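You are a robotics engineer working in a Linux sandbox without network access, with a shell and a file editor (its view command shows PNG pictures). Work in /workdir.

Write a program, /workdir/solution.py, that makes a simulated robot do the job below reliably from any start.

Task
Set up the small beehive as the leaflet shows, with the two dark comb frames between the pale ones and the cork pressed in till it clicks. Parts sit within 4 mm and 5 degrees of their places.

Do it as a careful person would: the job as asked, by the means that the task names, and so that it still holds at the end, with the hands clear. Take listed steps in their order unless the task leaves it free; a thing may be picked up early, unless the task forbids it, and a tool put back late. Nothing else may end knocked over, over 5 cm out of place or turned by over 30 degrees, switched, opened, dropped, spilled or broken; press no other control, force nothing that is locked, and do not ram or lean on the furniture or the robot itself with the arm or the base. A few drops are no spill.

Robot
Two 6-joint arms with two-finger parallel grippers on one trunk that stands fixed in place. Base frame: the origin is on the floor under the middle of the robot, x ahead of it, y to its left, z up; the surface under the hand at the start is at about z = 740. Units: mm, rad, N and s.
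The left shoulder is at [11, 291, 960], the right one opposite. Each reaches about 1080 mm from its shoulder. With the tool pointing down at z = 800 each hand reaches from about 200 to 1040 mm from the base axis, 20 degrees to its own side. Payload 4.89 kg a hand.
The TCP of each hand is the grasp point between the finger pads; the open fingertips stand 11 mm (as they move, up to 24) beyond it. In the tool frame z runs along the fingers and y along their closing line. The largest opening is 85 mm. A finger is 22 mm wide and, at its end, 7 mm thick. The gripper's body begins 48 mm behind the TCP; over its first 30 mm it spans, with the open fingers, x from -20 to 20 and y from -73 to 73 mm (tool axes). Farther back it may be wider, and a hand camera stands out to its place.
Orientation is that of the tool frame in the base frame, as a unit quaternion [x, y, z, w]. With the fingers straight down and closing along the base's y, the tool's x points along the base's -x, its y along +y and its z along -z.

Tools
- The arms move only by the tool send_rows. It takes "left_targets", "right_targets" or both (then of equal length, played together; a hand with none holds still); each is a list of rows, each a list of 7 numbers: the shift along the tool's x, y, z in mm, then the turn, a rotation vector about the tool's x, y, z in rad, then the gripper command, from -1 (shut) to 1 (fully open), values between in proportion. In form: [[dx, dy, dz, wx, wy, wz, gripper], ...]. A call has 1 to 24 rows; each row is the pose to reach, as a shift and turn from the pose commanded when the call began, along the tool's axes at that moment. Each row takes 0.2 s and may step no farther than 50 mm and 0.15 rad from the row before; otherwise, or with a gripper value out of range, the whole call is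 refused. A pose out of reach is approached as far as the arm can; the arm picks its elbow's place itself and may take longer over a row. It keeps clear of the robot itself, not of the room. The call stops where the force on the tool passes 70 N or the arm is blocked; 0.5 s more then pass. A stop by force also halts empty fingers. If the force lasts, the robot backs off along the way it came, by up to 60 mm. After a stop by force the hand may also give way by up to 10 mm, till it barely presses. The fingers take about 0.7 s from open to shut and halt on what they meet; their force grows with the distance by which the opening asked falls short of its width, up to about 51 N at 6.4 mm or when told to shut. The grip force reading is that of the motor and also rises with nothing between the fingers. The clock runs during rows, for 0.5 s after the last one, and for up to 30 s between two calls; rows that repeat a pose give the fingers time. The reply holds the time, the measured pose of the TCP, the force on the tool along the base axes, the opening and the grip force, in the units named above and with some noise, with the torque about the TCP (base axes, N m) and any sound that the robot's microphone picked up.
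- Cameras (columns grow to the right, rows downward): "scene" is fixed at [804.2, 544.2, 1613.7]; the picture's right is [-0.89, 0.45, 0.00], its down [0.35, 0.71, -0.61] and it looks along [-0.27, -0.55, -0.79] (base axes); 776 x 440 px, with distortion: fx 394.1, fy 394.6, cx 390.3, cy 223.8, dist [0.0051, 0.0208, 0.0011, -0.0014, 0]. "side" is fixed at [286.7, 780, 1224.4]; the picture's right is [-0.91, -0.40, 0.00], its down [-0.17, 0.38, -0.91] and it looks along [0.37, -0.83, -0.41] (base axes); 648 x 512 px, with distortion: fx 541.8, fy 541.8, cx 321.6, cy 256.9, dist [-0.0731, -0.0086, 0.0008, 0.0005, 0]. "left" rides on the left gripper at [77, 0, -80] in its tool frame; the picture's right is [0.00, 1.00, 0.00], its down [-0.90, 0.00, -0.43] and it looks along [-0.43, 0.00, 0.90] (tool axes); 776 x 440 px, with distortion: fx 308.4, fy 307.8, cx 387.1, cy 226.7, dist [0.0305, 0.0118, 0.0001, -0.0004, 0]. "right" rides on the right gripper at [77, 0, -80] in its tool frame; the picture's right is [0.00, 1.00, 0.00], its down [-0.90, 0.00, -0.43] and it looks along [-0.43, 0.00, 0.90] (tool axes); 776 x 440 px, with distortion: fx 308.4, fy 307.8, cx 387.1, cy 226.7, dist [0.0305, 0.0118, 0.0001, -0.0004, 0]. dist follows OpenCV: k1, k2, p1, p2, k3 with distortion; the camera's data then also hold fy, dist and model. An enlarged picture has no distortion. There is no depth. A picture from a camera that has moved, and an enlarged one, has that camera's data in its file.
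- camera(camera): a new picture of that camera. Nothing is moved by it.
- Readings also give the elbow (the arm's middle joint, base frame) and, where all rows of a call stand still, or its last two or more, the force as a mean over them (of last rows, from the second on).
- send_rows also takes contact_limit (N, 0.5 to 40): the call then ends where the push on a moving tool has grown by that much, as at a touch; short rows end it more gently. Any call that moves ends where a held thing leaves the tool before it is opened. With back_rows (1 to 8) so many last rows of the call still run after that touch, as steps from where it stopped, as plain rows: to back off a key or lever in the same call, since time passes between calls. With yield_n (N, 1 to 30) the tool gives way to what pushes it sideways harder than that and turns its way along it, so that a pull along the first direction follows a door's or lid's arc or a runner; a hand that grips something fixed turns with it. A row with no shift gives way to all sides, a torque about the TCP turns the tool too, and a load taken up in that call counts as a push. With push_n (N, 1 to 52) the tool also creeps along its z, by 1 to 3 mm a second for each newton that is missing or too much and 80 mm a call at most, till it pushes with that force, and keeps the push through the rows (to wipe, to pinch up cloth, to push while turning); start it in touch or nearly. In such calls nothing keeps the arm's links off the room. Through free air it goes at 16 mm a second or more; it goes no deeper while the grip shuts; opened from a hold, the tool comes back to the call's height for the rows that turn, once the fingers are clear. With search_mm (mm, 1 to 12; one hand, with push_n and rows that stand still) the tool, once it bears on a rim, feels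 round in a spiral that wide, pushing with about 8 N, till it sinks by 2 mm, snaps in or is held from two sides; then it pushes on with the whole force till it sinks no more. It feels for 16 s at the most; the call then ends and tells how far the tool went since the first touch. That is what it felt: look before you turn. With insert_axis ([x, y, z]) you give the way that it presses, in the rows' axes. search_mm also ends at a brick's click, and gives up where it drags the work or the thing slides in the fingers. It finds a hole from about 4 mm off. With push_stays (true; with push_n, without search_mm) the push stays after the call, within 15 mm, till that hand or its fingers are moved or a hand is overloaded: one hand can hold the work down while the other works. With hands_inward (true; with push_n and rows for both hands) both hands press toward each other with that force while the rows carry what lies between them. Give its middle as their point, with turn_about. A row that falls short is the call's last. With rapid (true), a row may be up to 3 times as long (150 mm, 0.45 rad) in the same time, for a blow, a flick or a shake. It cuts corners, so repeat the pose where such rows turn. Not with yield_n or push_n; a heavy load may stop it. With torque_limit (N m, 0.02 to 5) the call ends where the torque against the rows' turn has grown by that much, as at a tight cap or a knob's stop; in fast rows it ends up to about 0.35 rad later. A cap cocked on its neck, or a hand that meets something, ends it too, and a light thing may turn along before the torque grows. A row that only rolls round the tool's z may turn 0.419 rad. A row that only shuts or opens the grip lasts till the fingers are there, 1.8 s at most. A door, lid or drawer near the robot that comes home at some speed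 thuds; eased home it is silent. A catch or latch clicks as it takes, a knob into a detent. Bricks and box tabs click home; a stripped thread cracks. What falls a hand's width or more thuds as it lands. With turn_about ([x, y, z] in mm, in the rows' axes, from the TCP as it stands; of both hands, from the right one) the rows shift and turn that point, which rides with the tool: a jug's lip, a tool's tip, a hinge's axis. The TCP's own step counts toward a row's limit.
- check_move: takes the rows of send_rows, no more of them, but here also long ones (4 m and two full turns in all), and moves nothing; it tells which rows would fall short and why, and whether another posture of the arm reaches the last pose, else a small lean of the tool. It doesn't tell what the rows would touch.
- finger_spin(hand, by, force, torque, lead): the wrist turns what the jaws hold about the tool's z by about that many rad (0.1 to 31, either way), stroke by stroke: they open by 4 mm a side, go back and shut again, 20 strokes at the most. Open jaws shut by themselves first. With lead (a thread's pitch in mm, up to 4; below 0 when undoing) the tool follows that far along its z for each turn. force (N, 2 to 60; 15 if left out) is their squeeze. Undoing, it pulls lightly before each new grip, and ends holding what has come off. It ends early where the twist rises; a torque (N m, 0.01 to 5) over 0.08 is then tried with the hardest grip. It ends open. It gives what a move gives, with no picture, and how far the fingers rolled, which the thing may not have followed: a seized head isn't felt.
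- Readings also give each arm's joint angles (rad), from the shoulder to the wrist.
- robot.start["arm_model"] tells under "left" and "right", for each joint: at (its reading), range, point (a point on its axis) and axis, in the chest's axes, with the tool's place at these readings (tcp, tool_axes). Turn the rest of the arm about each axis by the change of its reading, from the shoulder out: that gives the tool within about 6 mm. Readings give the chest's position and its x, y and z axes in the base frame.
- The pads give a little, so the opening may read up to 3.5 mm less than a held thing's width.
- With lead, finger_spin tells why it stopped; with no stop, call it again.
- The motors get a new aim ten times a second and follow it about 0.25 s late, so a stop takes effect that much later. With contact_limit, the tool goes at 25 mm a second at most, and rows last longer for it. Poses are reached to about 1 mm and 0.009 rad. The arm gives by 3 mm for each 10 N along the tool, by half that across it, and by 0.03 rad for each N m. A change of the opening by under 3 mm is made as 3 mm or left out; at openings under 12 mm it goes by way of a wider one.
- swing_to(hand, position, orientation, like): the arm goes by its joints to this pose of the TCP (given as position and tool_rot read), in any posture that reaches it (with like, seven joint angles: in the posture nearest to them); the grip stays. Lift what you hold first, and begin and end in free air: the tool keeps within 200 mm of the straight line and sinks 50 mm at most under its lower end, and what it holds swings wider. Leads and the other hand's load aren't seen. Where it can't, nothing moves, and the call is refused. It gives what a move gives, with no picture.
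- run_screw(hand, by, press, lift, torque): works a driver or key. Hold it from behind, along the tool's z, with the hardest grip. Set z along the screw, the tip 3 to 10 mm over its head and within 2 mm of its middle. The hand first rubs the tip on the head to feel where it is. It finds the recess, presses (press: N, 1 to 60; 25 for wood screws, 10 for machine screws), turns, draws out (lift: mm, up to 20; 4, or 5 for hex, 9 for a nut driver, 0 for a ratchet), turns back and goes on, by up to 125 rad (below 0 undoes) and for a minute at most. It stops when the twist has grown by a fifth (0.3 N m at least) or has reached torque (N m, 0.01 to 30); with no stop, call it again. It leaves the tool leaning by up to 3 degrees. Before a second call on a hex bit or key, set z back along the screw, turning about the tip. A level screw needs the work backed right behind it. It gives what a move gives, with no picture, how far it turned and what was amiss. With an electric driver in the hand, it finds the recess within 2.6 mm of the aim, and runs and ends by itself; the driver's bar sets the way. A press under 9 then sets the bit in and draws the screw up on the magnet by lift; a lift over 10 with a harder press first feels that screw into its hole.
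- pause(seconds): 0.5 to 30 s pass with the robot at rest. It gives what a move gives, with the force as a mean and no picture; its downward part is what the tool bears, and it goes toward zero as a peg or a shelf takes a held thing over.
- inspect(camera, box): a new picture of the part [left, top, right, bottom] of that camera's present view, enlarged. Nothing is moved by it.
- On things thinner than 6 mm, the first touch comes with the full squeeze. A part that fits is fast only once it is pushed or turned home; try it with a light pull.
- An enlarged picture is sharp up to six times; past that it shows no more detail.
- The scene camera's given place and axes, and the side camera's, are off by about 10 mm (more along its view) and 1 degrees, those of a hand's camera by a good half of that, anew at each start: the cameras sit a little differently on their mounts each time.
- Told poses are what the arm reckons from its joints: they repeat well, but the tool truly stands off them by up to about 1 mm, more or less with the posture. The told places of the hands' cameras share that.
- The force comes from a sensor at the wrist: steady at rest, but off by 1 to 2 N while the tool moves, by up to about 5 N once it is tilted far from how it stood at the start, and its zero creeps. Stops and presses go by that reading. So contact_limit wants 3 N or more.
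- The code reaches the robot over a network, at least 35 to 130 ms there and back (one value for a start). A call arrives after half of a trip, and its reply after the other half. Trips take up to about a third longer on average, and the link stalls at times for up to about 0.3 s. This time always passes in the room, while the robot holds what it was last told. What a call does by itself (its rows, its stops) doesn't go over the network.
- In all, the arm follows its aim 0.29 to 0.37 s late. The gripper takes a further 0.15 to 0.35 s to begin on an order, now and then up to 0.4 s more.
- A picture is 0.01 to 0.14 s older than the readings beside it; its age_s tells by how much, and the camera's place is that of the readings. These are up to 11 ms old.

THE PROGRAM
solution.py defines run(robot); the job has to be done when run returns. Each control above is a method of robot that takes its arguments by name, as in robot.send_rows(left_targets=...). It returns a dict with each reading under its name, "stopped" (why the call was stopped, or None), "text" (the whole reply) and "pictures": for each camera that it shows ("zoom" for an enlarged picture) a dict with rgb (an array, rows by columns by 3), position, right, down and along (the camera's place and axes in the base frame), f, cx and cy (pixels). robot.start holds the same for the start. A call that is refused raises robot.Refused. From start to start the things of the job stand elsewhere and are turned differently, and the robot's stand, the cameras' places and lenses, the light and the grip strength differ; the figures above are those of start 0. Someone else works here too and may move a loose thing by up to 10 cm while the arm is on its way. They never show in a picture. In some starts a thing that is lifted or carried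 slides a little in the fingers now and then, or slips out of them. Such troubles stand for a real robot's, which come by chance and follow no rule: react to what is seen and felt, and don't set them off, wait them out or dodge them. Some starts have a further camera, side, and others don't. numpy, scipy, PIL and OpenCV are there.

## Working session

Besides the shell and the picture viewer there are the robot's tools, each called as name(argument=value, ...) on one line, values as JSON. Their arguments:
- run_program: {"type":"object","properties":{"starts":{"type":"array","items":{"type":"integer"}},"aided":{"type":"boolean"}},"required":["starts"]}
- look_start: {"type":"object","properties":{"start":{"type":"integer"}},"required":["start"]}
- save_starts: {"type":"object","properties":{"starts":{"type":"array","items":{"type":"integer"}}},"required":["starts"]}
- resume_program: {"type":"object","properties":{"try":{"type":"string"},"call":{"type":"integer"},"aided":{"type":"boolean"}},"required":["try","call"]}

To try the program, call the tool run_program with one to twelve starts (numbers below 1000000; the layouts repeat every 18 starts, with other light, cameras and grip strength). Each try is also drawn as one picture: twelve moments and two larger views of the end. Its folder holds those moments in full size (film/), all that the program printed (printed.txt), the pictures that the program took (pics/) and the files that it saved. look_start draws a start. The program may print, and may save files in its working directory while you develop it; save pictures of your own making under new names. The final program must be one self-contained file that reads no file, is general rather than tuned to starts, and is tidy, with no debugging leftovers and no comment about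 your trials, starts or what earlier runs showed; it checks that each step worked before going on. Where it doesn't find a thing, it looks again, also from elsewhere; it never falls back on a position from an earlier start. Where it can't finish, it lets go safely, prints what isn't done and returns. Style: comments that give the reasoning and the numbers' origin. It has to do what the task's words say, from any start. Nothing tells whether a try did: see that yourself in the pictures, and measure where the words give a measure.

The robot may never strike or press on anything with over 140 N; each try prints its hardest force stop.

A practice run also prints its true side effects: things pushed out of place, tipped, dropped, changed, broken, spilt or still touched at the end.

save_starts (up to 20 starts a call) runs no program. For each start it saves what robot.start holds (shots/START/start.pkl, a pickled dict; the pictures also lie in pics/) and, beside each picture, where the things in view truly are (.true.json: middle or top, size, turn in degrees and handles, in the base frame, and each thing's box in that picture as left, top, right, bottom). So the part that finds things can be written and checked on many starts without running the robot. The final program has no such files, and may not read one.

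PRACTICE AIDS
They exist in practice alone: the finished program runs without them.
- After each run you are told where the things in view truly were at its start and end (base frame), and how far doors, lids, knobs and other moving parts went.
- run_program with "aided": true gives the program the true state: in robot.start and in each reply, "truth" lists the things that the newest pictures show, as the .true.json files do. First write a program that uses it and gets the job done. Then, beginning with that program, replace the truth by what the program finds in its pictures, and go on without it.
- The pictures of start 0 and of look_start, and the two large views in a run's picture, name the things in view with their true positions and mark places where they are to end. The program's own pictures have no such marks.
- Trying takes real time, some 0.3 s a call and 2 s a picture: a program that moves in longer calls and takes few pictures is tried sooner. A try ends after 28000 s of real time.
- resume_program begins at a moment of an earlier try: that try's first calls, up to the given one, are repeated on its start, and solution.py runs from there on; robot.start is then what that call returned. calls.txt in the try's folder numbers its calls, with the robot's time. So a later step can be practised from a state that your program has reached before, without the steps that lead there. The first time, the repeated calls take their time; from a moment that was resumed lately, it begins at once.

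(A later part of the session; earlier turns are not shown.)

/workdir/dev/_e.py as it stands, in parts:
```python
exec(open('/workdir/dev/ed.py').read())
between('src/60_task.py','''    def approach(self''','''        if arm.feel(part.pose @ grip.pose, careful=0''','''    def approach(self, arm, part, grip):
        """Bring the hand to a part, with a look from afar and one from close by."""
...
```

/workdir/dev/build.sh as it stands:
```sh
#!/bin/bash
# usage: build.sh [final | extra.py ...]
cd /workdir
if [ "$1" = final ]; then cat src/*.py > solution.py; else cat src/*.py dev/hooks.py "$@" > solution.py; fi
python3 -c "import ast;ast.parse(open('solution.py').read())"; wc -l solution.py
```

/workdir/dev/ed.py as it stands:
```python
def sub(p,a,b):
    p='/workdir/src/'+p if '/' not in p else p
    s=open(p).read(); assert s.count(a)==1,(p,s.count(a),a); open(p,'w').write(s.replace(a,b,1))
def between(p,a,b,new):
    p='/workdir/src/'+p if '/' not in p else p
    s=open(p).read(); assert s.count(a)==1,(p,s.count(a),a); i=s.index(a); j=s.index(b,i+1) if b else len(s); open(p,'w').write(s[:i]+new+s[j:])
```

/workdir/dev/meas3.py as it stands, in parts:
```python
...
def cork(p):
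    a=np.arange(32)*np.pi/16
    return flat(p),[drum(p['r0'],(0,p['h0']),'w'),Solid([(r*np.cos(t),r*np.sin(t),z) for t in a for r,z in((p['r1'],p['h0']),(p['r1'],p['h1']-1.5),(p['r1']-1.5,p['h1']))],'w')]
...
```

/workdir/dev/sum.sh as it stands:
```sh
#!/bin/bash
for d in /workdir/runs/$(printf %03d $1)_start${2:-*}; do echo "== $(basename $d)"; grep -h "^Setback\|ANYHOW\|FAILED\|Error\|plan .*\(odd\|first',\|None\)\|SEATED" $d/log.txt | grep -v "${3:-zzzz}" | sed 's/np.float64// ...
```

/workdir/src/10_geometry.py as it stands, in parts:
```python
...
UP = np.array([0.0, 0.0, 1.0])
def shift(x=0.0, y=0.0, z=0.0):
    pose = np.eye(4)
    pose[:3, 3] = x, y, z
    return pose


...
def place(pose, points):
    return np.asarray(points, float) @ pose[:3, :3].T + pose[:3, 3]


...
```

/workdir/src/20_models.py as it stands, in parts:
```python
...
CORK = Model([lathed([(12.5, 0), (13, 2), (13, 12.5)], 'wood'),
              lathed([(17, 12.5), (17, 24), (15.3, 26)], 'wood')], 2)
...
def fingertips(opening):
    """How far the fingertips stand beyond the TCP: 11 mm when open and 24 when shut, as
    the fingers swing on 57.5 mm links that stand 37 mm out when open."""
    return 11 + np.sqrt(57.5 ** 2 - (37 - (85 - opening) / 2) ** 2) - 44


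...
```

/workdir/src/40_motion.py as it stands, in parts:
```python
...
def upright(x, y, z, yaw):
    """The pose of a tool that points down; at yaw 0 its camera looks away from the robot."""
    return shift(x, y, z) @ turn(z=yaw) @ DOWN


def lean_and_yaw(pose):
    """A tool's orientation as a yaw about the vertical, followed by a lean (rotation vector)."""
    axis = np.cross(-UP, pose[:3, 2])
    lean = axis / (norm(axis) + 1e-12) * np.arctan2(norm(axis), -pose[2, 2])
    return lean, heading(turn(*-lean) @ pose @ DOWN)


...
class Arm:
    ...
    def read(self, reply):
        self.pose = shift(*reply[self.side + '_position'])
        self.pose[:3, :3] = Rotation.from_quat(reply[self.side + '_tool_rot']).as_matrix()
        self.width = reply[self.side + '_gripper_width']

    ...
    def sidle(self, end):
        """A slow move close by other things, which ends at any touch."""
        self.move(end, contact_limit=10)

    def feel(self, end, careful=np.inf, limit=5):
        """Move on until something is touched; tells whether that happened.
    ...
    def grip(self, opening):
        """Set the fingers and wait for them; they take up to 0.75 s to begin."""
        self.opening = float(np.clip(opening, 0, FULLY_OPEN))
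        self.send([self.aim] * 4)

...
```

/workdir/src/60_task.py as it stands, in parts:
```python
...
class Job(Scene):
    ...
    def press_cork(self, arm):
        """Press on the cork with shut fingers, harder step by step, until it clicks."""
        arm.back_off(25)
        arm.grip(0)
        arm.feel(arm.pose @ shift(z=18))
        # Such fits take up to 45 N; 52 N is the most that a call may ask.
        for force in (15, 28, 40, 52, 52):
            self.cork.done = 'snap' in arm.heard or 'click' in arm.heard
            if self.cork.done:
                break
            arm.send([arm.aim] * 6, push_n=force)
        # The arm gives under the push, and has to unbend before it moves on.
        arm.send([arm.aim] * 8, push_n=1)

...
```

View /workdir/runs/037_start113/film.png

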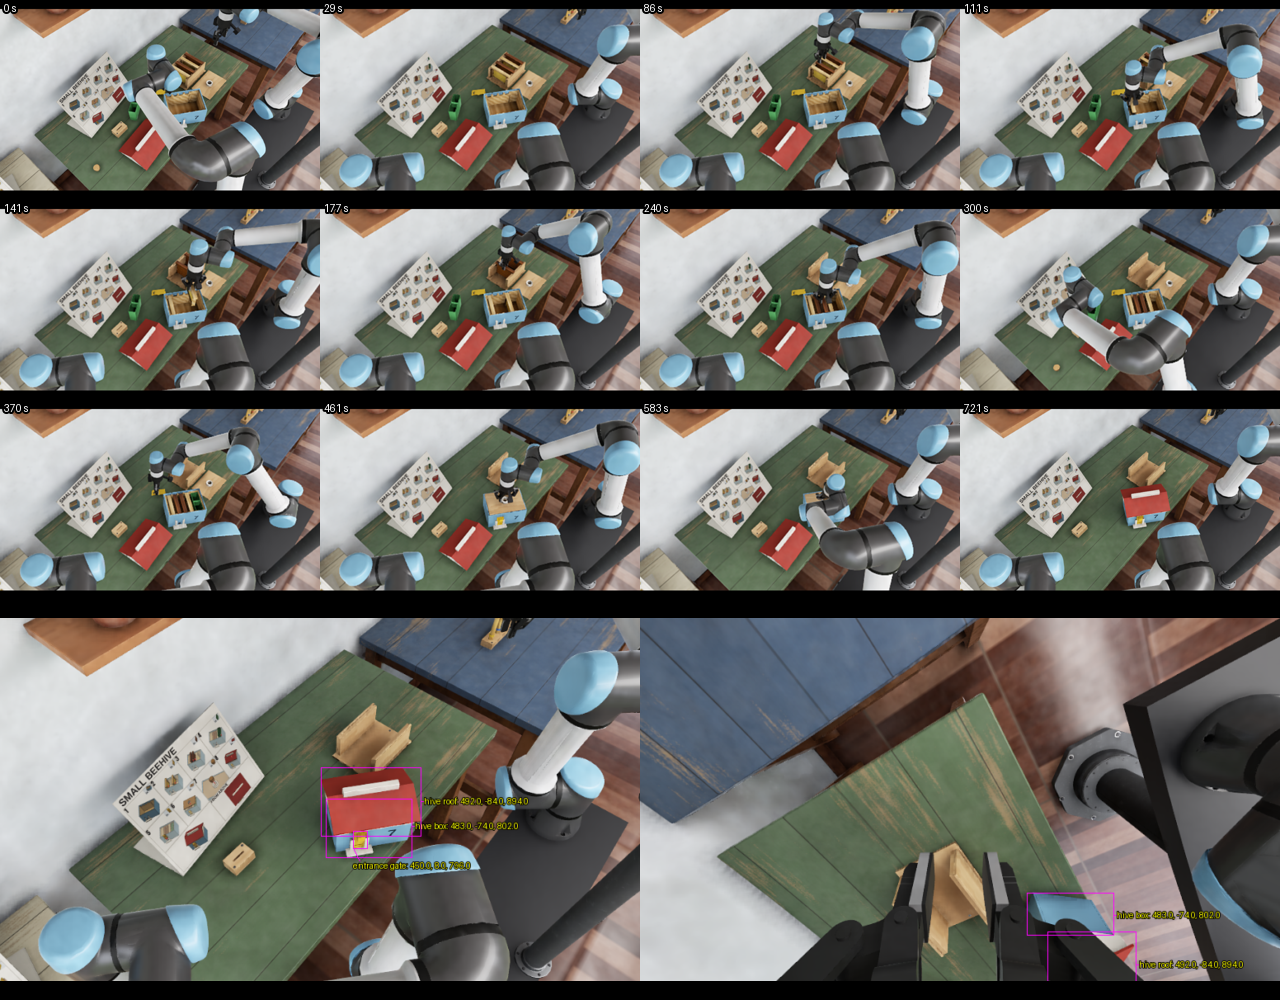

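```bash
cd /workdir && grep -n " BOX q\|put_in\|Setback\|#" runs/037_start113/log.txt | awk '/BOX/{ if ($0 !~ /moved 0\.[0-9]mm/) print; next} {print}' | sed -n '1,200p' | cut -c1-190 | tail -70
```

```text
360:     #156 right {'contact_limit': 6} rows 7 asked [ 0.16  0.01 27.95] at [712.7, 115.2, 837.2] F [0.1, -0.7, -0.4] T [0.08, 0.03, 0.03] w 30.0   
365:[159 t329] put_in right
383:     #163 right {'contact_limit': 10} rows 4 asked [ 0.17 -0.3  31.12] at [439.5, -134.5, 971.1] F [-0.4, -0.3, -1.0] T [0.04, -0.04, 0.04] w 12.0   
396:     #165 right {'contact_limit': 5} rows 10 asked [ 0.75 -0.05 14.91] at [439.3, -134.8, 956.2] F [-0.3, -0.5, -0.7] T [0.09, 0.0, 0.02] w 12.0   
400:     #166 right {'contact_limit': 10} rows 4 asked [ 0.05 -0.19  0.09] at [439.3, -134.8, 956.3] F [-0.2, -0.4, -0.6] T [0.06, 0.01, 0.02] w 12.0   
404:     #168 right {'contact_limit': 5} rows 24 asked [ 1.24 -0.2  91.99] at [440.3, -134.4, 864.3] F [-0.5, -0.8, -1.1] T [0.13, -0.06, 0.03] w 12.0   
405:     #169 right {'contact_limit': 5} rows 11 asked [ 0.42 -0.06 19.16] at [440.3, -134.8, 849.1] F [-0.3, -0.6, 0.7] T [0.14, -0.07, 0.03] w 12.0 STOP stopped in row 11 (right hand): the
418:     #178 right {'contact_limit': 10} rows 5 asked [-0.39  0.35 74.79] at [708.5, -90.2, 801.3] F [-0.2, -0.7, -0.1] T [0.11, -0.02, 0.02] w 58.4   
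420:     #180 right {'contact_limit': 10} rows 4 asked [-0.27  0.11  7.54] at [708.1, -90.1, 792.7] F [-1.1, -0.6, 0.2] T [0.1, -0.12, 0.03] w 58.4   
421:     #181 right {'contact_limit': 6} rows 7 asked [-0.2  -0.08 27.74] at [709.0, -89.4, 765.5] F [-0.5, 0.0, 0.2] T [-0.02, -0.06, 0.02] w 58.4   
433:     #190 left {'contact_limit': 10} rows 5 asked [-0.47 -2.08 74.64] at [527.1, 15.6, 1029.8] F [0.6, 0.3, 0.8] T [0.07, 0.12, -0.02] w 40.4   
435:     #192 left {'contact_limit': 10} rows 4 asked [-0.09  0.54  6.85] at [529.7, 12.7, 1023.8] F [1.1, -0.1, 0.8] T [0.11, 0.18, -0.05] w 40.4   
436:     #193 left {'contact_limit': 6} rows 7 asked [-0.03  0.12 27.93] at [537.2, 0.6, 999.8] F [0.1, -0.4, 0.7] T [0.12, 0.05, 0.01] w 40.4   
438:[196 t402] put_in left
453:     v66 BOX q0.92 n167 c0.66 moved 3.1mm 0.4deg (485.3,-79.1,739.4 h-129.8 t0.3,-0.0)
457:     #203 left {'contact_limit': 10} rows 4 asked [-16.33   0.38  19.13] at [435.7, 20.0, 907.5] F [-0.5, 0.7, 0.2] T [-0.07, -0.06, 0.01] w 22.0   
461:     #205 left {'contact_limit': 5} rows 24 asked [12.65  1.2  62.73] at [436.7, 19.6, 845.6] F [-0.6, 0.2, 0.6] T [0.0, -0.16, 0.02] w 22.0 STOP stopped in row 24 (left hand): the force
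477:     #214 right {'contact_limit': 10} rows 5 asked [-0.8   0.21 74.2 ] at [488.0, -366.0, 806.4] F [-0.7, -1.2, -0.2] T [0.19, -0.08, 0.03] w 62.4   
479:     #216 right {'contact_limit': 10} rows 4 asked [0.25 0.05 6.79] at [487.6, -366.1, 799.1] F [-0.3, -0.7, -0.2] T [0.11, -0.05, 0.02] w 62.4   
480:     #217 right {'contact_limit': 6} rows 7 asked [-0.05  0.09 27.79] at [488.0, -366.1, 771.9] F [-0.9, -0.2, -0.1] T [0.03, -0.11, 0.04] w 62.4   
484:[220 t449] put_in right
489:     v73 BOX q0.89 n119 c0.50 moved 2.7mm 0.4deg (487.3,-77.0,739.8 h-129.4 t0.3,-0.2)
490:     v73 BOX q0.88 n120 c0.50 moved 2.8mm 0.4deg (487.4,-77.0,739.8 h-129.4 t0.3,-0.2)
491:     v73 BOX q0.89 n120 c0.50 moved 2.8mm 0.4deg (487.4,-77.0,739.8 h-129.4 t0.3,-0.2)
492:     v73 BOX q0.88 n120 c0.50 moved 2.8mm 0.4deg (487.4,-77.0,739.8 h-129.4 t0.3,-0.2)
496:     #226 right {'contact_limit': 10} rows 4 asked [ 0.13  0.09 29.89] at [486.7, -78.2, 899.6] F [-1.0, -0.2, -2.1] T [0.03, -0.14, 0.03] w 43.9   
500:     #228 right {'contact_limit': 5} rows 11 asked [ 0.04  0.15 15.99] at [487.1, -78.1, 895.2] F [-0.8, -0.4, -2.0] T [0.05, -0.09, 0.04] w 43.9 STOP stopped in row 6 (right hand): the 
502:     #229 right {'contact_limit': 10} rows 4 asked [ 0.27 -0.11 -4.42] at [486.6, -77.5, 900.1] F [-0.7, -0.2, -1.7] T [0.05, -0.08, 0.0] w 43.9   
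506:     #231 right {'contact_limit': 5} rows 11 asked [-0.29  0.11 16.34] at [486.3, -77.7, 891.9] F [-1.0, -0.7, -1.3] T [0.14, -0.17, 0.05] w 43.9 STOP stopped in row 8 (right hand): the 
508:     #232 right {'contact_limit': 10} rows 4 asked [-1.78  0.35 -7.54] at [488.2, -78.7, 899.3] F [-1.4, -0.5, -1.3] T [0.16, -0.12, -0.04] w 43.9   
512:     #234 right {'contact_limit': 10} rows 4 asked [ 1.38 -0.27 -0.05] at [487.4, -77.7, 899.4] F [-0.6, -0.1, -1.8] T [0.01, -0.09, 0.01] w 43.9   
516:     #236 right {'contact_limit': 5} rows 11 asked [ 0.78 -0.17 15.72] at [487.4, -77.5, 891.9] F [-1.3, -0.6, 0.6] T [0.11, -0.07, 0.05] w 43.9 STOP stopped in row 8 (right hand): the f
518:     #237 right {'contact_limit': 10} rows 4 asked [ 1.59 -0.61 -7.89] at [485.4, -77.0, 899.3] F [-0.8, -0.4, -1.7] T [0.06, -0.1, 0.02] w 43.9   
523:     #239 right {'contact_limit': 10} rows 4 asked [-1.01  0.43  0.7 ] at [486.2, -78.1, 898.9] F [-0.8, -0.3, -2.1] T [0.06, -0.1, 0.03] w 43.9   
527:     #241 right {'contact_limit': 5} rows 11 asked [ 0.03 -0.12 15.73] at [486.2, -77.9, 895.4] F [-0.5, 0.8, -1.3] T [-0.01, -0.08, -0.06] w 43.9 STOP stopped in row 5 (right hand): the
529:     #242 right {'contact_limit': 10} rows 4 asked [-0.8  -0.52 -3.79] at [486.3, -78.1, 899.6] F [-0.5, -0.3, -1.9] T [0.05, -0.03, 0.01] w 43.9   
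533:     #244 right {'contact_limit': 5} rows 11 asked [-0.19 -0.34 15.9 ] at [486.8, -78.4, 887.8] F [-0.3, -0.7, 0.2] T [0.13, -0.14, 0.02] w 43.9 STOP stopped in row 11 (right hand): the 
548:     #253 left {'contact_limit': 10} rows 5 asked [ 1.49  3.53 74.62] at [630.6, 497.8, 806.6] F [-1.0, -0.3, -0.2] T [0.03, -0.17, 0.01] w 52.8   
553:     #255 left {'contact_limit': 10} rows 4 asked [ 0.2  -0.13  6.55] at [630.4, 497.7, 800.1] F [-0.5, 0.7, -0.4] T [-0.08, -0.09, 0.01] w 52.8   
554:     #256 left {'contact_limit': 6} rows 7 asked [ 0.14  0.06 27.96] at [629.7, 498.0, 771.8] F [-0.9, 0.8, 0.1] T [-0.11, -0.12, 0.01] w 52.8   
567:[259 t506] put_in left
570:     #260 left {} rows 5 asked [ -0.24  -0.01 -78.  ] at [629.7, 497.5, 899.8] F [-0.6, 0.4, -1.1] T [-0.05, -0.1, -0.02] w 0.0 STOP stopped in row 5 (left hand): the held thing left the
571:Setback: the cork slipped out of the fingers.
589:     #278 left {'contact_limit': 10} rows 5 asked [-1.74 -0.48 72.92] at [657.9, 558.3, 794.3] F [1.3, -0.5, 0.6] T [0.13, 0.13, -0.16] w 52.4   
591:     #280 left {'contact_limit': 10} rows 4 asked [-0.6  -0.26  7.1 ] at [656.7, 553.7, 789.4] F [0.8, -0.5, 1.0] T [0.13, 0.06, -0.09] w 52.4   
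592:     #281 left {'contact_limit': 6} rows 8 asked [ 0.02  0.1  28.15] at [648.7, 533.5, 770.6] F [1.0, 0.1, 0.5] T [0.04, 0.07, -0.12] w 52.4   
605:[284 t565] put_in left
619:     v95 BOX q0.99 n111 c0.47 moved 1.0mm 0.4deg (486.4,-77.4,739.8 h-129.8 t0.2,-0.1)
623:     #288 left {'contact_limit': 10} rows 4 asked [11.23 -0.45 27.79] at [479.5, -71.0, 920.3] F [0.6, 0.7, -0.4] T [-0.07, 0.05, -0.01] w 34.1   
636:     #290 left {'contact_limit': 5} rows 9 asked [ 3.91  0.12 12.42] at [480.0, -71.4, 915.9] F [0.8, 0.0, 0.8] T [0.01, 0.07, -0.01] w 34.1 STOP stopped in row 7 (left hand): the force 
637:     #291 left {'push_n': 10, 'search_mm': 3} rows 3 asked [ 0. -0.  0.] at [483.1, -74.8, 905.2] F [0.5, 0.6, 1.4] T [-0.03, 0.07, -0.04] w 34.1 STOP stopped in row 3 (left hand): it sa
640:     #295 left {'contact_limit': 5} rows 13 asked [-0.21 -0.09 18.15] at [479.1, -70.9, 920.6] F [-0.6, 0.6, 1.1] T [0.0, -0.04, 0.01] w 0.0 STOP stopped in row 8 (left hand): the force 
641:     #296 left {'push_n': 15} rows 6 asked [ 0. -0.  0.] at [479.3, -71.2, 920.2] F [-4.9, 5.9, 12.8] T [0.17, 0.16, 0.02] w 0.0   
642:     #297 left {'push_n': 28} rows 6 asked [0. 0. 0.] at [480.1, -72.0, 920.3] F [-10.5, 9.0, 26.1] T [0.31, 0.37, 0.02] w 0.0   
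643:     #298 left {'push_n': 40} rows 6 asked [0. 0. 0.] at [481.3, -73.2, 919.6] F [-12.0, 14.3, 33.4] T [0.33, 0.46, 0.03] w 0.0   
644:     #299 left {'push_n': 52} rows 6 asked [0. 0. 0.] at [483.7, -75.2, 918.7] F [-12.9, 16.1, 47.0] T [0.32, 0.49, -0.04] w 0.0   ['heard: snap']
645:     #300 left {'push_n': 1} rows 8 asked [0. 0. 0.] at [480.9, -72.4, 919.5] F [2.7, -1.5, 3.1] T [-0.07, 0.08, -0.07] w 0.0   
649:     v97 BOX q0.99 n161 c0.67 moved 6.8mm 0.2deg (491.7,-82.0,739.6 h-130.0 t0.3,-0.1)
662:     #308 right {'contact_limit': 10} rows 5 asked [-1.72  0.7  74.62] at [521.8, 226.4, 871.2] F [-0.3, -0.3, 0.3] T [0.06, -0.06, 0.05] w 36.0   
664:     #310 right {'contact_limit': 10} rows 4 asked [-1.04  0.57  7.3 ] at [520.7, 227.5, 863.3] F [0.1, -0.4, -0.4] T [0.07, 0.02, 0.03] w 36.0   
665:     #311 right {'contact_limit': 6} rows 7 asked [-0.09  0.13 27.88] at [520.7, 227.4, 835.7] F [-0.7, -0.6, 0.0] T [0.08, -0.08, 0.01] w 36.0   
667:     #313 right {} rows 4 asked [  0.04  -0.11 -50.02] at [520.7, 227.4, 885.6] F [-0.9, -0.6, 0.7] T [0.09, -0.12, 0.0] w 0.0 STOP stopped in row 4 (right hand): the held thing left the
668:Setback: the roof slipped out of the fingers.
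688:     #333 right {'contact_limit': 10} rows 5 asked [-2.49 -1.77 73.08] at [520.8, 226.0, 870.4] F [0.3, -1.5, 0.3] T [0.22, 0.06, 0.03] w 36.0   
690:     #335 right {'contact_limit': 10} rows 4 asked [-1.45 -0.31  6.96] at [521.0, 227.5, 862.9] F [-0.4, -0.4, -0.1] T [0.06, -0.05, 0.03] w 36.0   
691:     #336 right {'contact_limit': 6} rows 7 asked [-0.19 -0.   27.72] at [521.3, 227.7, 835.6] F [-0.1, -0.3, -0.4] T [0.06, 0.01, 0.02] w 36.0   
695:[339 t689] put_in right
700:     v110 BOX q0.98 n50 c0.25 moved 1.1mm 0.1deg (492.3,-81.1,739.2 h-129.7 t0.4,-0.1)
704:     #347 right {'contact_limit': 10} rows 4 asked [ 0.21  0.21 30.08] at [492.7, -83.3, 963.0] F [-0.4, 0.2, -3.0] T [-0.03, -0.03, 0.04] w 17.9   
708:     #349 right {'contact_limit': 5} rows 18 asked [ 0.03  0.4  25.82] at [492.9, -82.9, 943.4] F [0.4, -0.7, -2.3] T [0.16, 0.03, 0.05] w 17.9 STOP stopped in row 16 (right hand): the f
```

```bash
cd /workdir && sed -n '484,546p' runs/037_start113/log.txt | cut -c1-200; for r in runs/037_* runs/033_* runs/028_*; do echo $r $(grep -c "line_up" $r/log.txt) $(awk '/put_in/{if(n)printf "%d ",n; n=0} /line_up/{n++} END{print n}' $r/log.txt); done
```

```text
[220 t449] put_in right
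[220 t449] bring right
[220 t449] go right (485.0,-80.0,929.6 h140.1 t-138.0,115.3)
     v73 BOARD q0.99 n145 c0.70 moved 0.4mm 0.0deg (485.4,-79.2,897.8 h50.5 t0.4,-0.2)
     grasp [ 0.27  0.28 31.8 ] axis tilt [-0.09 -0.15] width 43.9  vs seat [ 0.64  0.04 42.27] [-0.18 -0.07  0.19]
     v73 BOX q0.89 n119 c0.50 moved 2.7mm 0.4deg (487.3,-77.0,739.8 h-129.4 t0.3,-0.2)
     v73 BOX q0.88 n120 c0.50 moved 2.8mm 0.4deg (487.4,-77.0,739.8 h-129.4 t0.3,-0.2)
     v73 BOX q0.89 n120 c0.50 moved 2.8mm 0.4deg (487.4,-77.0,739.8 h-129.4 t0.3,-0.2)
     v73 BOX q0.88 n120 c0.50 moved 2.8mm 0.4deg (487.4,-77.0,739.8 h-129.4 t0.3,-0.2)
[224 t455] go right (486.7,-78.2,929.6 h140.4 t-138.6,114.6)
[225 t457] lower right 12.0 0
[225 t457] line_up right 12.0 [0 0]
     #226 right {'contact_limit': 10} rows 4 asked [ 0.13  0.09 29.89] at [486.7, -78.2, 899.6] F [-1.0, -0.2, -2.1] T [0.03, -0.14, 0.03] w 43.9   
     v74 BOARD q0.99 n146 c0.71 moved 0.1mm 0.0deg (486.7,-77.8,867.7 h50.5 t0.4,-0.2)
     grasp [ 0.27  0.23 31.91] axis tilt [-0.1  -0.15] width 43.9  vs seat [-0.2   0.03 11.87] [ 0.06 -0.09 -0.16]
     v74 BOX q0.96 n120 c0.50 moved 0.2mm 0.1deg (487.5,-77.1,739.7 h-129.4 t0.2,-0.3)
     #228 right {'contact_limit': 5} rows 11 asked [ 0.04  0.15 15.99] at [487.1, -78.1, 895.2] F [-0.8, -0.4, -2.0] T [0.05, -0.09, 0.04] w 43.9 STOP stopped in row 6 (right hand): the force on the t
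[228 t461] line_up right 12.0 [0 0]
     #229 right {'contact_limit': 10} rows 4 asked [ 0.27 -0.11 -4.42] at [486.6, -77.5, 900.1] F [-0.7, -0.2, -1.7] T [0.05, -0.08, 0.0] w 43.9   
     v75 BOARD q0.99 n145 c0.70 moved 0.2mm 0.2deg (486.8,-76.9,868.4 h50.4 t0.4,-0.7)
     grasp [ 0.34  0.17 31.71] axis tilt [ 0.09 -0.03] width 43.9  vs seat [ 0.46  0.52 12.68] [-0.27 -0.38 -0.22]
     v75 BOX q0.96 n121 c0.51 moved 0.2mm 0.0deg (487.6,-77.0,739.7 h-129.4 t0.2,-0.3)
     #231 right {'contact_limit': 5} rows 11 asked [-0.29  0.11 16.34] at [486.3, -77.7, 891.9] F [-1.0, -0.7, -1.3] T [0.14, -0.17, 0.05] w 43.9 STOP stopped in row 8 (right hand): the force on the t
[231 t464] line_up right 12.0 [0 1]
     #232 right {'contact_limit': 10} rows 4 asked [-1.78  0.35 -7.54] at [488.2, -78.7, 899.3] F [-1.4, -0.5, -1.3] T [0.16, -0.12, -0.04] w 43.9   
     v76 BOARD q0.98 n145 c0.70 moved 0.7mm 3.3deg (487.9,-77.4,867.6 h50.8 t2.6,2.2)
     grasp [ 0.98  0.35 31.74] axis tilt [-3.23  0.19] width 43.9  vs seat [ 0.57 -0.63 11.83] [ 3.46 -0.27  0.14]
     v76 BOX q0.96 n122 c0.50 moved 0.2mm 0.0deg (487.5,-76.8,739.7 h-129.4 t0.2,-0.2)
     #234 right {'contact_limit': 10} rows 4 asked [ 1.38 -0.27 -0.05] at [487.4, -77.7, 899.4] F [-0.6, -0.1, -1.8] T [0.01, -0.09, 0.01] w 43.9   
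     v77 BOARD q0.97 n143 c0.69 moved 0.2mm 0.1deg (488.3,-77.6,867.7 h50.8 t0.4,-0.1)
     grasp [ 1.12  0.31 31.7 ] axis tilt [-3.19  0.25] width 43.9  vs seat [ 0.62 -1.11 11.98] [ 0.15 -0.03  0.17]
     v77 BOX q0.95 n122 c0.51 moved 0.3mm 0.1deg (487.5,-76.9,740.0 h-129.4 t0.2,-0.2)
     #236 right {'contact_limit': 5} rows 11 asked [ 0.78 -0.17 15.72] at [487.4, -77.5, 891.9] F [-1.3, -0.6, 0.6] T [0.11, -0.07, 0.05] w 43.9 STOP stopped in row 8 (right hand): the force on the to
[236 t470] line_up right 12.0 [ 0 -1]
     #237 right {'contact_limit': 10} rows 4 asked [ 1.59 -0.61 -7.89] at [485.4, -77.0, 899.3] F [-0.8, -0.4, -1.7] T [0.06, -0.1, 0.02] w 43.9   
     v78 BOARD q0.81 n119 c0.58 moved 0.8mm 3.3deg (486.6,-77.5,867.9 h50.7 t-1.8,-2.6)
     v78 BOARD q0.99 n144 c0.70 moved 0.8mm 3.4deg (486.6,-77.5,867.9 h50.7 t-1.8,-2.7)
     grasp [ 0.43  0.   31.38] axis tilt [0.19 0.32] width 43.9  vs seat [-0.48  0.26 11.96] [-3.23 -0.01  0.08]
     v78 BOX q0.92 n121 c0.51 moved 0.4mm 0.0deg (487.5,-76.8,739.5 h-129.4 t0.2,-0.2)
     #239 right {'contact_limit': 10} rows 4 asked [-1.01  0.43  0.7 ] at [486.2, -78.1, 898.9] F [-0.8, -0.3, -2.1] T [0.06, -0.1, 0.03] w 43.9   
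     v79 BOARD q0.99 n144 c0.70 moved 0.3mm 0.0deg (486.1,-77.4,867.2 h50.7 t0.2,-0.4)
     grasp [ 0.5   0.13 31.7 ] axis tilt [0.19 0.31] width 43.9  vs seat [-0.7   0.62 11.67] [-0.15 -0.17  0.1 ]
     v79 BOX q0.94 n117 c0.49 moved 0.2mm 0.0deg (487.4,-77.0,739.5 h-129.4 t0.2,-0.2)
     #241 right {'contact_limit': 5} rows 11 asked [ 0.03 -0.12 15.73] at [486.2, -77.9, 895.4] F [-0.5, 0.8, -1.3] T [-0.01, -0.08, -0.06] w 43.9 STOP stopped in row 5 (right hand): the force on the 
[241 t475] line_up right 12.0 [1 0]
     #242 right {'contact_limit': 10} rows 4 asked [-0.8  -0.52 -3.79] at [486.3, -78.1, 899.6] F [-0.5, -0.3, -1.9] T [0.05, -0.03, 0.01] w 43.9   
     v80 BOARD q0.98 n144 c0.70 moved 0.2mm 0.2deg (486.3,-77.5,867.7 h50.6 t0.4,-0.4)
     grasp [ 0.38  0.02 31.86] axis tilt [0.03 0.28] width 43.9  vs seat [-0.47  0.38 12.25] [-0.02 -0.34  0.  ]
     v80 BOX q0.98 n122 c0.51 moved 0.3mm 0.0deg (487.4,-77.3,739.6 h-129.4 t0.2,-0.2)
     #244 right {'contact_limit': 5} rows 11 asked [-0.19 -0.34 15.9 ] at [486.8, -78.4, 887.8] F [-0.3, -0.7, 0.2] T [0.13, -0.14, 0.02] w 43.9 STOP stopped in row 11 (right hand): the force on the t
   lowered crown board 0.4
[246 t484] check_seated right crown board
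[247 t484] go right (435.4,-141.8,997.3 h140.5 t-138.4,114.2)
     v81 BOX q0.90 n195 c0.81 moved 0.6mm 0.1deg (487.3,-76.8,739.9 h-129.4 t0.1,-0.2)
     v81 BOX q0.90 n196 c0.82 moved 0.5mm 0.3deg (487.3,-76.8,739.8 h-129.4 t0.3,0.1)
     v82 BOX q0.98 n200 c0.85 moved 0.2mm 0.0deg (487.4,-77.0,740.0 h-129.4 t0.1,-0.2)
     v82 BOARD q0.99 n341 c0.83 moved 0.9mm 0.2deg (486.9,-77.9,855.6 h50.6 t0.2,-0.1)
[249 t486] fetch cork
   plan cork ('left', 'plain', '(0.0,0.0,31.3 h180.0 t180.0,-0.0)', 34, 52, np.float64(0.0), 'lean', 0, 'room', 40)
[249 t486] close_in left cork 
[249 t486] approach left cork 
[249 t486] go left (632.5,495.5,881.4 h-153.8 t161.5,79.4) 
[249 t486] go right (450.0,-660.0,1150.0 h-120.0 t-90.0,-155.9)
runs/037_start112 14 2 2 2 2 2 1 1 1 1
runs/037_start113 18 2 2 2 2 2 1 5 1 1
runs/037_start114 14 2 2 2 2 2 1 1 1 1
runs/037_start115 14 2 2 2 2 2 1 1 1 1
runs/033_start108 14 2 2 2 2 2 1 1 1 1
runs/033_start109 16 2 2 2 2 2 2 2 1 1
runs/033_start110 14 2 2 2 2 2 1 1 1 1
runs/033_start111 14 2 2 2 2 2 1 1 1 1
runs/028_start104 15 1 2 2 2 2 3 1 1 1
runs/028_start105 14 2 2 2 2 2 1 1 1 1
runs/028_start106 14 2 2 2 2 2 1 1 1 1
runs/028_start107 15 2 2 3 2 2 1 1 1 1
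```

```bash
cd /workdir && python3 - <<'E'
exec(open('/workdir/dev/ed.py').read())
sub('60_task.py',"""        arm.grip(0)
        arm.feel(arm.pose @ shift(z=18))
""","""        arm.grip(0)
        # A slanting push would shove the light box along, so the hand is set upright over the cork.
        above = place(self.box.pose @ self.cork.seat, (CORK.high[2] + 12 + fingertips(0)) * UP)
        arm.sidle(upright(*above, lean_and_yaw(arm.pose)[1]))
        arm.feel(arm.pose @ shift(z=18))
""")
E
cat dev/resume.sh; dev/resume.sh 37:113 284; sed -n 283,287p runs/037_start113/calls.txt | cut -c1-100
```

```text
#!/bin/bash
# usage: resume.sh RUN:START CALL [body]  -> builds solution.py that goes on from that state
cd /workdir
python3 - "$@" <<'P'
import sys,glob,base64,pickle,zlib
r,s=sys.argv[1].split(':'); d=glob.glob(f'/workdir/runs/{int(r):03d}_start{s}')[0]
b=base64.b64encode(zlib.compress(open(f'{d}/state{int(sys.argv[2]):03d}.pkl','rb').read())).decode()
body=sys.argv[3] if len(sys.argv)>3 else 'go_on(J)'
open('/workdir/dev/_res.py','w').write(f'''
def dev_run(robot):
    robot.start={{'chest position':[0,0,960],'chest axes':np.eye(3),**robot.start}}
    robot.start['pictures']={{s:{{'rgb':np.zeros((440,776,3))}} for s in ('left','right')}}
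    DEV.calls={int(sys.argv[2])}
    J=Job(robot); _load(J,_p.loads(_z.decompress(_b64.b64decode('{b}')))); [a.look() for a in J.arms]
    {body}
''')
print(d.split('/')[-1])
P
dev/build.sh dev/_res.py
037_start113
2443 solution.py
283 564.8 s send_rows
284 564.9 s inspect
285 567.2 s send_rows
286 572.1 s send_rows
287 572.2 s inspect
```

resume_program(try="037_start113", call=284)

```text
start 113: the program ran to its end; ended at 752 s after 92 calls; force stops 0; side effects: none; picture: runs/038_start113/film.png
truly, at the start (base frame, mm): hive box middle [476.0, -71.0, 802.0], turned -129.0 degrees; foundation frame middle [660.0, -265.0, 798.0], turned -90.0 degrees; comb frame middle [660.0, -315.0, 798.0], turned -90.0 degrees; comb frame middle [660.0, -415.0, 798.0], turned -90.0 degrees; foundation frame middle [660.0, -365.0, 798.0], turned -90.0 degrees; syrup feeder middle [719.0, 104.0, 790.0], turned 30.0 degrees; entrance gate middle [702.0, -95.0, 744.0], turned -54.0 degrees; crown board middle [488.0, -366.0, 752.0], turned -90.0 degrees; hive roof middle [521.0, 226.0, 786.0], turned -85.0 degrees; cork middle [629.0, 499.0, 753.0], turned 153.0 degrees; leaflet middle [921.0, 209.0, 873.0], turned -80.0 degrees
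truly, at the end (base frame, mm): hive box middle [477.0, -69.0, 802.0], turned -129.0 degrees; foundation frame middle [537.0, -15.0, 806.0], turned -129.0 degrees; comb frame middle [514.0, -44.0, 806.0], turned -129.0 degrees; comb frame middle [491.0, -72.0, 806.0], turned -129.0 degrees; foundation frame middle [469.0, -100.0, 806.0], turned -129.0 degrees; syrup feeder middle [441.0, -135.0, 802.0], turned 51.0 degrees; entrance gate middle [444.0, 13.0, 796.0], turned -130.0 degrees; crown board middle [487.0, -77.0, 868.0], turned -129.0 degrees; hive roof middle [487.0, -79.0, 894.0], turned -129.0 degrees; cork middle [487.0, -77.0, 881.0], turned 79.0 degrees
END calls 376 pics 24 sim 752.4 real 741 cpu 25 missing []
```

```bash
cd /workdir && grep -n "press_cork" -A12 runs/038_start113/log.txt | cut -c1-170; dev/build.sh
```

```text
64:[311 t615] press_cork left
65-     #314 left {'contact_limit': 10} rows 4 asked [-0.72 -1.3  -2.27] at [486.2, -78.8, 929.7] F [-0.6, 0.5, -1.2] T [-0.06, -0.08, -0.01] w 0.0   
66-     #315 left {'contact_limit': 5} rows 13 asked [ 0.09 -0.07 18.16] at [486.3, -78.8, 918.2] F [-0.2, 0.9, 0.5] T [-0.1, -0.05, 0.0] w 0.0 STOP stopped in row 11 (le
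67-     #316 left {'push_n': 15} rows 6 asked [0. 0. 0.] at [486.6, -79.1, 917.9] F [-1.9, 3.1, 15.2] T [-0.06, 0.05, 0.01] w 0.0   
68-     #317 left {'push_n': 28} rows 6 asked [0. 0. 0.] at [486.6, -79.0, 917.7] F [-2.6, 3.0, 27.1] T [0.02, 0.08, 0.01] w 0.0   
69-     #318 left {'push_n': 40} rows 6 asked [ 0. -0. -0.] at [486.1, -78.8, 916.8] F [-7.2, 7.5, 40.8] T [0.1, 0.13, 0.03] w 0.0   ['heard: snap']
70-     #319 left {'push_n': 1} rows 8 asked [ 0.  0. -0.] at [486.2, -78.8, 917.2] F [-0.2, 0.8, 0.2] T [-0.12, -0.07, 0.02] w 0.0   
71-[320 t633] check_seated left cork
72-[321 t633] go left (537.5,-17.1,1027.3 h140.1 t-138.1,115.4)
73-     v7 BOX q0.92 n171 c0.80 moved 0.5mm 0.1deg (485.8,-77.9,740.2 h-129.8 t0.2,0.1)
74-     v8 BOX q0.90 n170 c0.79 moved 0.7mm 0.0deg (485.5,-77.3,740.1 h-129.8 t0.3,0.1)
75-     v8 BOX q0.90 n170 c0.79 moved 0.7mm 0.1deg (485.5,-77.3,740.1 h-129.8 t0.3,0.1)
76-     v8 CORK q0.95 n80 c0.93 moved 0.9mm 1.5deg (485.2,-78.6,868.1 h-39.9 t-1.2,0.4)
2436 solution.py
```

run_program(starts=[116,117,118,119])

```text
start 116: the program ran to its end; ended at 599 s after 281 calls; force stops 0; side effects: none; picture: runs/039_start116/film.png
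truly, at the start (base frame, mm): hive box middle [662.0, -22.0, 802.0], turned -94.0 degrees; foundation frame middle [710.0, -215.0, 798.0], turned -90.0 degrees; comb frame middle [710.0, -265.0, 798.0], turned -90.0 degrees; comb frame middle [710.0, -365.0, 798.0], turned -90.0 degrees; foundation frame middle [710.0, -315.0, 798.0], turned -90.0 degrees; syrup feeder middle [778.0, 186.0, 790.0], turned 17.0 degrees; entrance gate middle [641.0, 534.0, 744.0], turned 51.0 degrees; crown board middle [533.0, -314.0, 752.0], turned -98.0 degrees; hive roof middle [567.0, 285.0, 786.0], turned -89.0 degrees; cork middle [791.0, 521.0, 753.0], turned 77.0 degrees
truly, at the end (base frame, mm): hive box middle [667.0, -17.0, 802.0], turned -94.0 degrees; foundation frame middle [686.0, 61.0, 806.0], turned -94.0 degrees; comb frame middle [682.0, 25.0, 806.0], turned -94.0 degrees; comb frame middle [680.0, -11.0, 806.0], turned -94.0 degrees; foundation frame middle [678.0, -47.0, 806.0], turned -94.0 degrees; syrup feeder middle [675.0, -91.0, 802.0], turned 86.0 degrees; entrance gate middle [592.0, 31.0, 796.0], turned -94.0 degrees; crown board middle [679.0, -17.0, 868.0], turned -94.0 degrees; hive roof middle [679.0, -18.0, 894.0], turned -94.0 degrees; cork middle [679.0, -17.0, 881.0], turned 30.0 degrees
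END calls 281 pics 90 sim 598.9 real 794 cpu 83 missing []

start 117: the program ran to its end; ended at 560 s after 276 calls; force stops 0; side effects: none; picture: runs/039_start117/film.png
truly, at the start (base frame, mm): hive box middle [475.0, -125.0, 802.0], turned -154.0 degrees; foundation frame middle [560.0, -315.0, 798.0], turned -90.0 degrees; comb frame middle [560.0, -365.0, 798.0], turned -90.0 degrees; comb frame middle [560.0, -465.0, 798.0], turned -90.0 degrees; foundation frame middle [560.0, -415.0, 798.0], turned -90.0 degrees; syrup feeder middle [600.0, 100.0, 790.0], turned -90.0 degrees; entrance gate middle [472.0, 371.0, 744.0], turned 56.0 degrees; crown board middle [369.0, -433.0, 752.0], turned -87.0 degrees; hive roof middle [404.0, 182.0, 786.0], turned -86.0 degrees; cork middle [580.0, 304.0, 753.0], turned 37.0 degrees; leaflet middle [802.0, 221.0, 873.0], turned -84.0 degrees
truly, at the end (base frame, mm): hive box middle [475.0, -125.0, 802.0], turned -154.0 degrees; foundation frame middle [552.0, -102.0, 806.0], turned -154.0 degrees; comb frame middle [519.0, -117.0, 806.0], turned -154.0 degrees; comb frame middle [487.0, -133.0, 806.0], turned -154.0 degrees; foundation frame middle [454.0, -150.0, 806.0], turned -154.0 degrees; syrup feeder middle [414.0, -170.0, 802.0], turned -153.0 degrees; entrance gate middle [479.0, -36.0, 796.0], turned -154.0 degrees; crown board middle [481.0, -137.0, 868.0], turned -154.0 degrees; hive roof middle [480.0, -137.0, 894.0], turned -154.0 degrees; cork middle [481.0, -137.0, 881.0], turned -4.0 degrees
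END calls 276 pics 90 sim 559.9 real 715 cpu 84 missing []

start 118: the program ran to its end; ended at 683 s after 341 calls; force stops 0; side effects: none; picture: runs/039_start118/film.png
truly, at the start (base frame, mm): hive box middle [546.0, 60.0, 802.0], turned 110.0 degrees; foundation frame middle [610.0, -215.0, 798.0], turned -90.0 degrees; comb frame middle [610.0, -265.0, 798.0], turned -90.0 degrees; comb frame middle [610.0, -365.0, 798.0], turned -90.0 degrees; foundation frame middle [610.0, -315.0, 798.0], turned -90.0 degrees; syrup feeder middle [803.0, -71.0, 790.0], turned 180.0 degrees; entrance gate middle [646.0, 402.0, 744.0], turned 102.0 degrees; crown board middle [427.0, -314.0, 752.0], turned -93.0 degrees; hive roof middle [452.0, 337.0, 786.0], turned -5.0 degrees; cork middle [635.0, 471.0, 753.0], turned 2.0 degrees; leaflet middle [838.0, 317.0, 873.0], turned -88.0 degrees
truly, at the end (base frame, mm): hive box middle [546.0, 59.0, 802.0], turned 110.0 degrees; foundation frame middle [560.0, -21.0, 806.0], turned -70.0 degrees; comb frame middle [548.0, 13.0, 806.0], turned 110.0 degrees; comb frame middle [537.0, 48.0, 806.0], turned -70.0 degrees; foundation frame middle [524.0, 82.0, 806.0], turned -70.0 degrees; syrup feeder middle [509.0, 124.0, 802.0], turned 110.0 degrees; entrance gate middle [634.0, 44.0, 796.0], turned 110.0 degrees; crown board middle [534.0, 54.0, 868.0], turned -70.0 degrees; hive roof middle [534.0, 55.0, 894.0], turned -71.0 degrees; cork middle [534.0, 54.0, 881.0], turned -26.0 degrees
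END calls 341 pics 110 sim 682.7 real 868 cpu 89 missing []

start 119: the program ran to its end; ended at 559 s after 274 calls; force stops 0; side effects: none; picture: runs/039_start119/film.png
truly, at the start (base frame, mm): hive box middle [476.0, -115.0, 802.0], turned -22.0 degrees; foundation frame middle [610.0, -315.0, 798.0], turned -90.0 degrees; comb frame middle [610.0, -365.0, 798.0], turned -90.0 degrees; comb frame middle [610.0, -465.0, 798.0], turned -90.0 degrees; foundation frame middle [610.0, -415.0, 798.0], turned -90.0 degrees; syrup feeder middle [652.0, 106.0, 790.0], turned -85.0 degrees; entrance gate middle [688.0, 18.0, 744.0], turned -13.0 degrees; crown board middle [425.0, -399.0, 752.0], turned -90.0 degrees; hive roof middle [462.0, 180.0, 786.0], turned -95.0 degrees; cork middle [616.0, 332.0, 753.0], turned -145.0 degrees; leaflet middle [835.0, 175.0, 873.0], turned -88.0 degrees
truly, at the end (base frame, mm): hive box middle [475.0, -115.0, 802.0], turned -22.0 degrees; foundation frame middle [406.0, -73.0, 806.0], turned -22.0 degrees; comb frame middle [440.0, -87.0, 806.0], turned -22.0 degrees; comb frame middle [473.0, -100.0, 806.0], turned -22.0 degrees; foundation frame middle [507.0, -114.0, 806.0], turned -22.0 degrees; syrup feeder middle [548.0, -130.0, 802.0], turned -22.0 degrees; entrance gate middle [406.0, -171.0, 796.0], turned -22.0 degrees; crown board middle [479.0, -102.0, 868.0], turned -22.0 degrees; hive roof middle [479.0, -103.0, 894.0], turned -22.0 degrees; cork middle [479.0, -102.0, 881.0], turned 82.0 degrees
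END calls 274 pics 90 sim 559.1 real 712 cpu 82 missing []
```

```bash
cd /workdir && W=140 dev/sum.sh 39 '*' SEATED; for r in runs/039_*; do echo $r $(awk '/put_in/{if(n)printf "%d ",n; n=0} /line_up/{n++} END{print n}' $r/log.txt); done;  grep -n " BOX q\|put_in\|Setback\|press_cork" runs/039_start116/log.txt | awk '/put_in/{s=1} !s{next} /BOX/{ if ($0 !~ /moved [01]\.[0-9]mm/) print; next} {print}' | cut -c1-150
```

```text
== 039_start116
   plan gate ('left', 'first', '(0.0,11.1,41.6 h-90.0 t0.0,-143.3)', 40, 58, (0.0), 'lean', 0, 'room', 40)
Setback: the roof slipped out of the fingers.
   ANYHOW [77, 78, 79] q0.95 c0.95 a0.4 [564. 285. 787.] tilt 0 None
   ANYHOW [80, 81, 82] q0.82 c0.81 a0.7 [564. 285. 786.] tilt 0 None
== 039_start117
   plan gate ('left', 'first', '(0.0,11.1,41.6 h90.0 t0.0,143.3)', 40, 58, (0.0), 'lean', 0, 'room', (8.5))
Setback: the cork is not where it was.
   ANYHOW [70, 71, 72] q0.95 c0.95 a1.9 [651. 291. 754.] tilt 5 None
   ANYHOW [73, 74, 75] q0.93 c0.93 a1.7 [652. 291. 754.] tilt 5 None
== 039_start118
Setback: the first dark frame slipped out of the fingers.
   ANYHOW [33, 34, 35] q0.86 c0.82 a0.8 [569. -96. 785.] tilt 0 None
   ANYHOW [36, 37, 38] q0.71 c0.69 a0.5 [569. -96. 786.] tilt 0 None
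   plan first dark frame ('left', 'first', '(0.0,-70.4,98.4 h-90.0 t-0.0,169.1)', 22, 28, (0.15), 'lean', 40, 'room', (3.6))
   plan gate ('left', 'first', '(0.0,11.1,49.6 h90.0 t0.0,143.3)', 40, 58, (0.05), 'lean', 0, 'room', (8.4))
Setback: the gate catches 53 mm above its seat.
== 039_start119
   plan gate ('left', 'first', '(0.0,11.1,41.6 h-90.0 t0.0,-143.3)', 40, 58, (0.0), 'lean', 0, 'room', (16.8))
Setback: the cork is not where it was.
   ANYHOW [70, 71, 72] q0.96 c0.96 a0.9 [643. 287. 753.] tilt 5 None
   ANYHOW [73, 74, 75] q0.89 c0.89 a1.7 [643. 287. 754.] tilt 5 None
runs/039_start116 2 2 2 2 2 1 1 1 1
runs/039_start117 2 2 2 2 2 1 1 1 1
runs/039_start118 2 2 2 2 2 6 1 1 1 1
runs/039_start119 2 2 2 2 2 1 1 1 1
121:[33 t100] put_in right
177:[57 t142] put_in right
222:[81 t185] put_in right
287:[105 t229] put_in right
345:[130 t280] put_in left
446:[167 t358] put_in right
461:     v57 BOX q0.92 n165 c0.65 moved 2.0mm 0.3deg (675.2,-22.6,739.4 h-94.6 t0.3,0.1)
491:[191 t406] put_in right
538:[212 t444] put_in left
572:[220 t470] press_cork left
580:     v73 BOX q0.24 n45 c0.22 moved 4.8mm 0.6deg (673.8,-23.8,744.4 h-93.9 t0.2,-0.4)
581:     v73 BOX q0.97 n202 c0.87 moved 7.1mm 0.4deg (678.0,-17.1,740.3 h-93.9 t0.2,-0.0)
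599:Setback: the roof slipped out of the fingers.
633:[263 t563] put_in left
```

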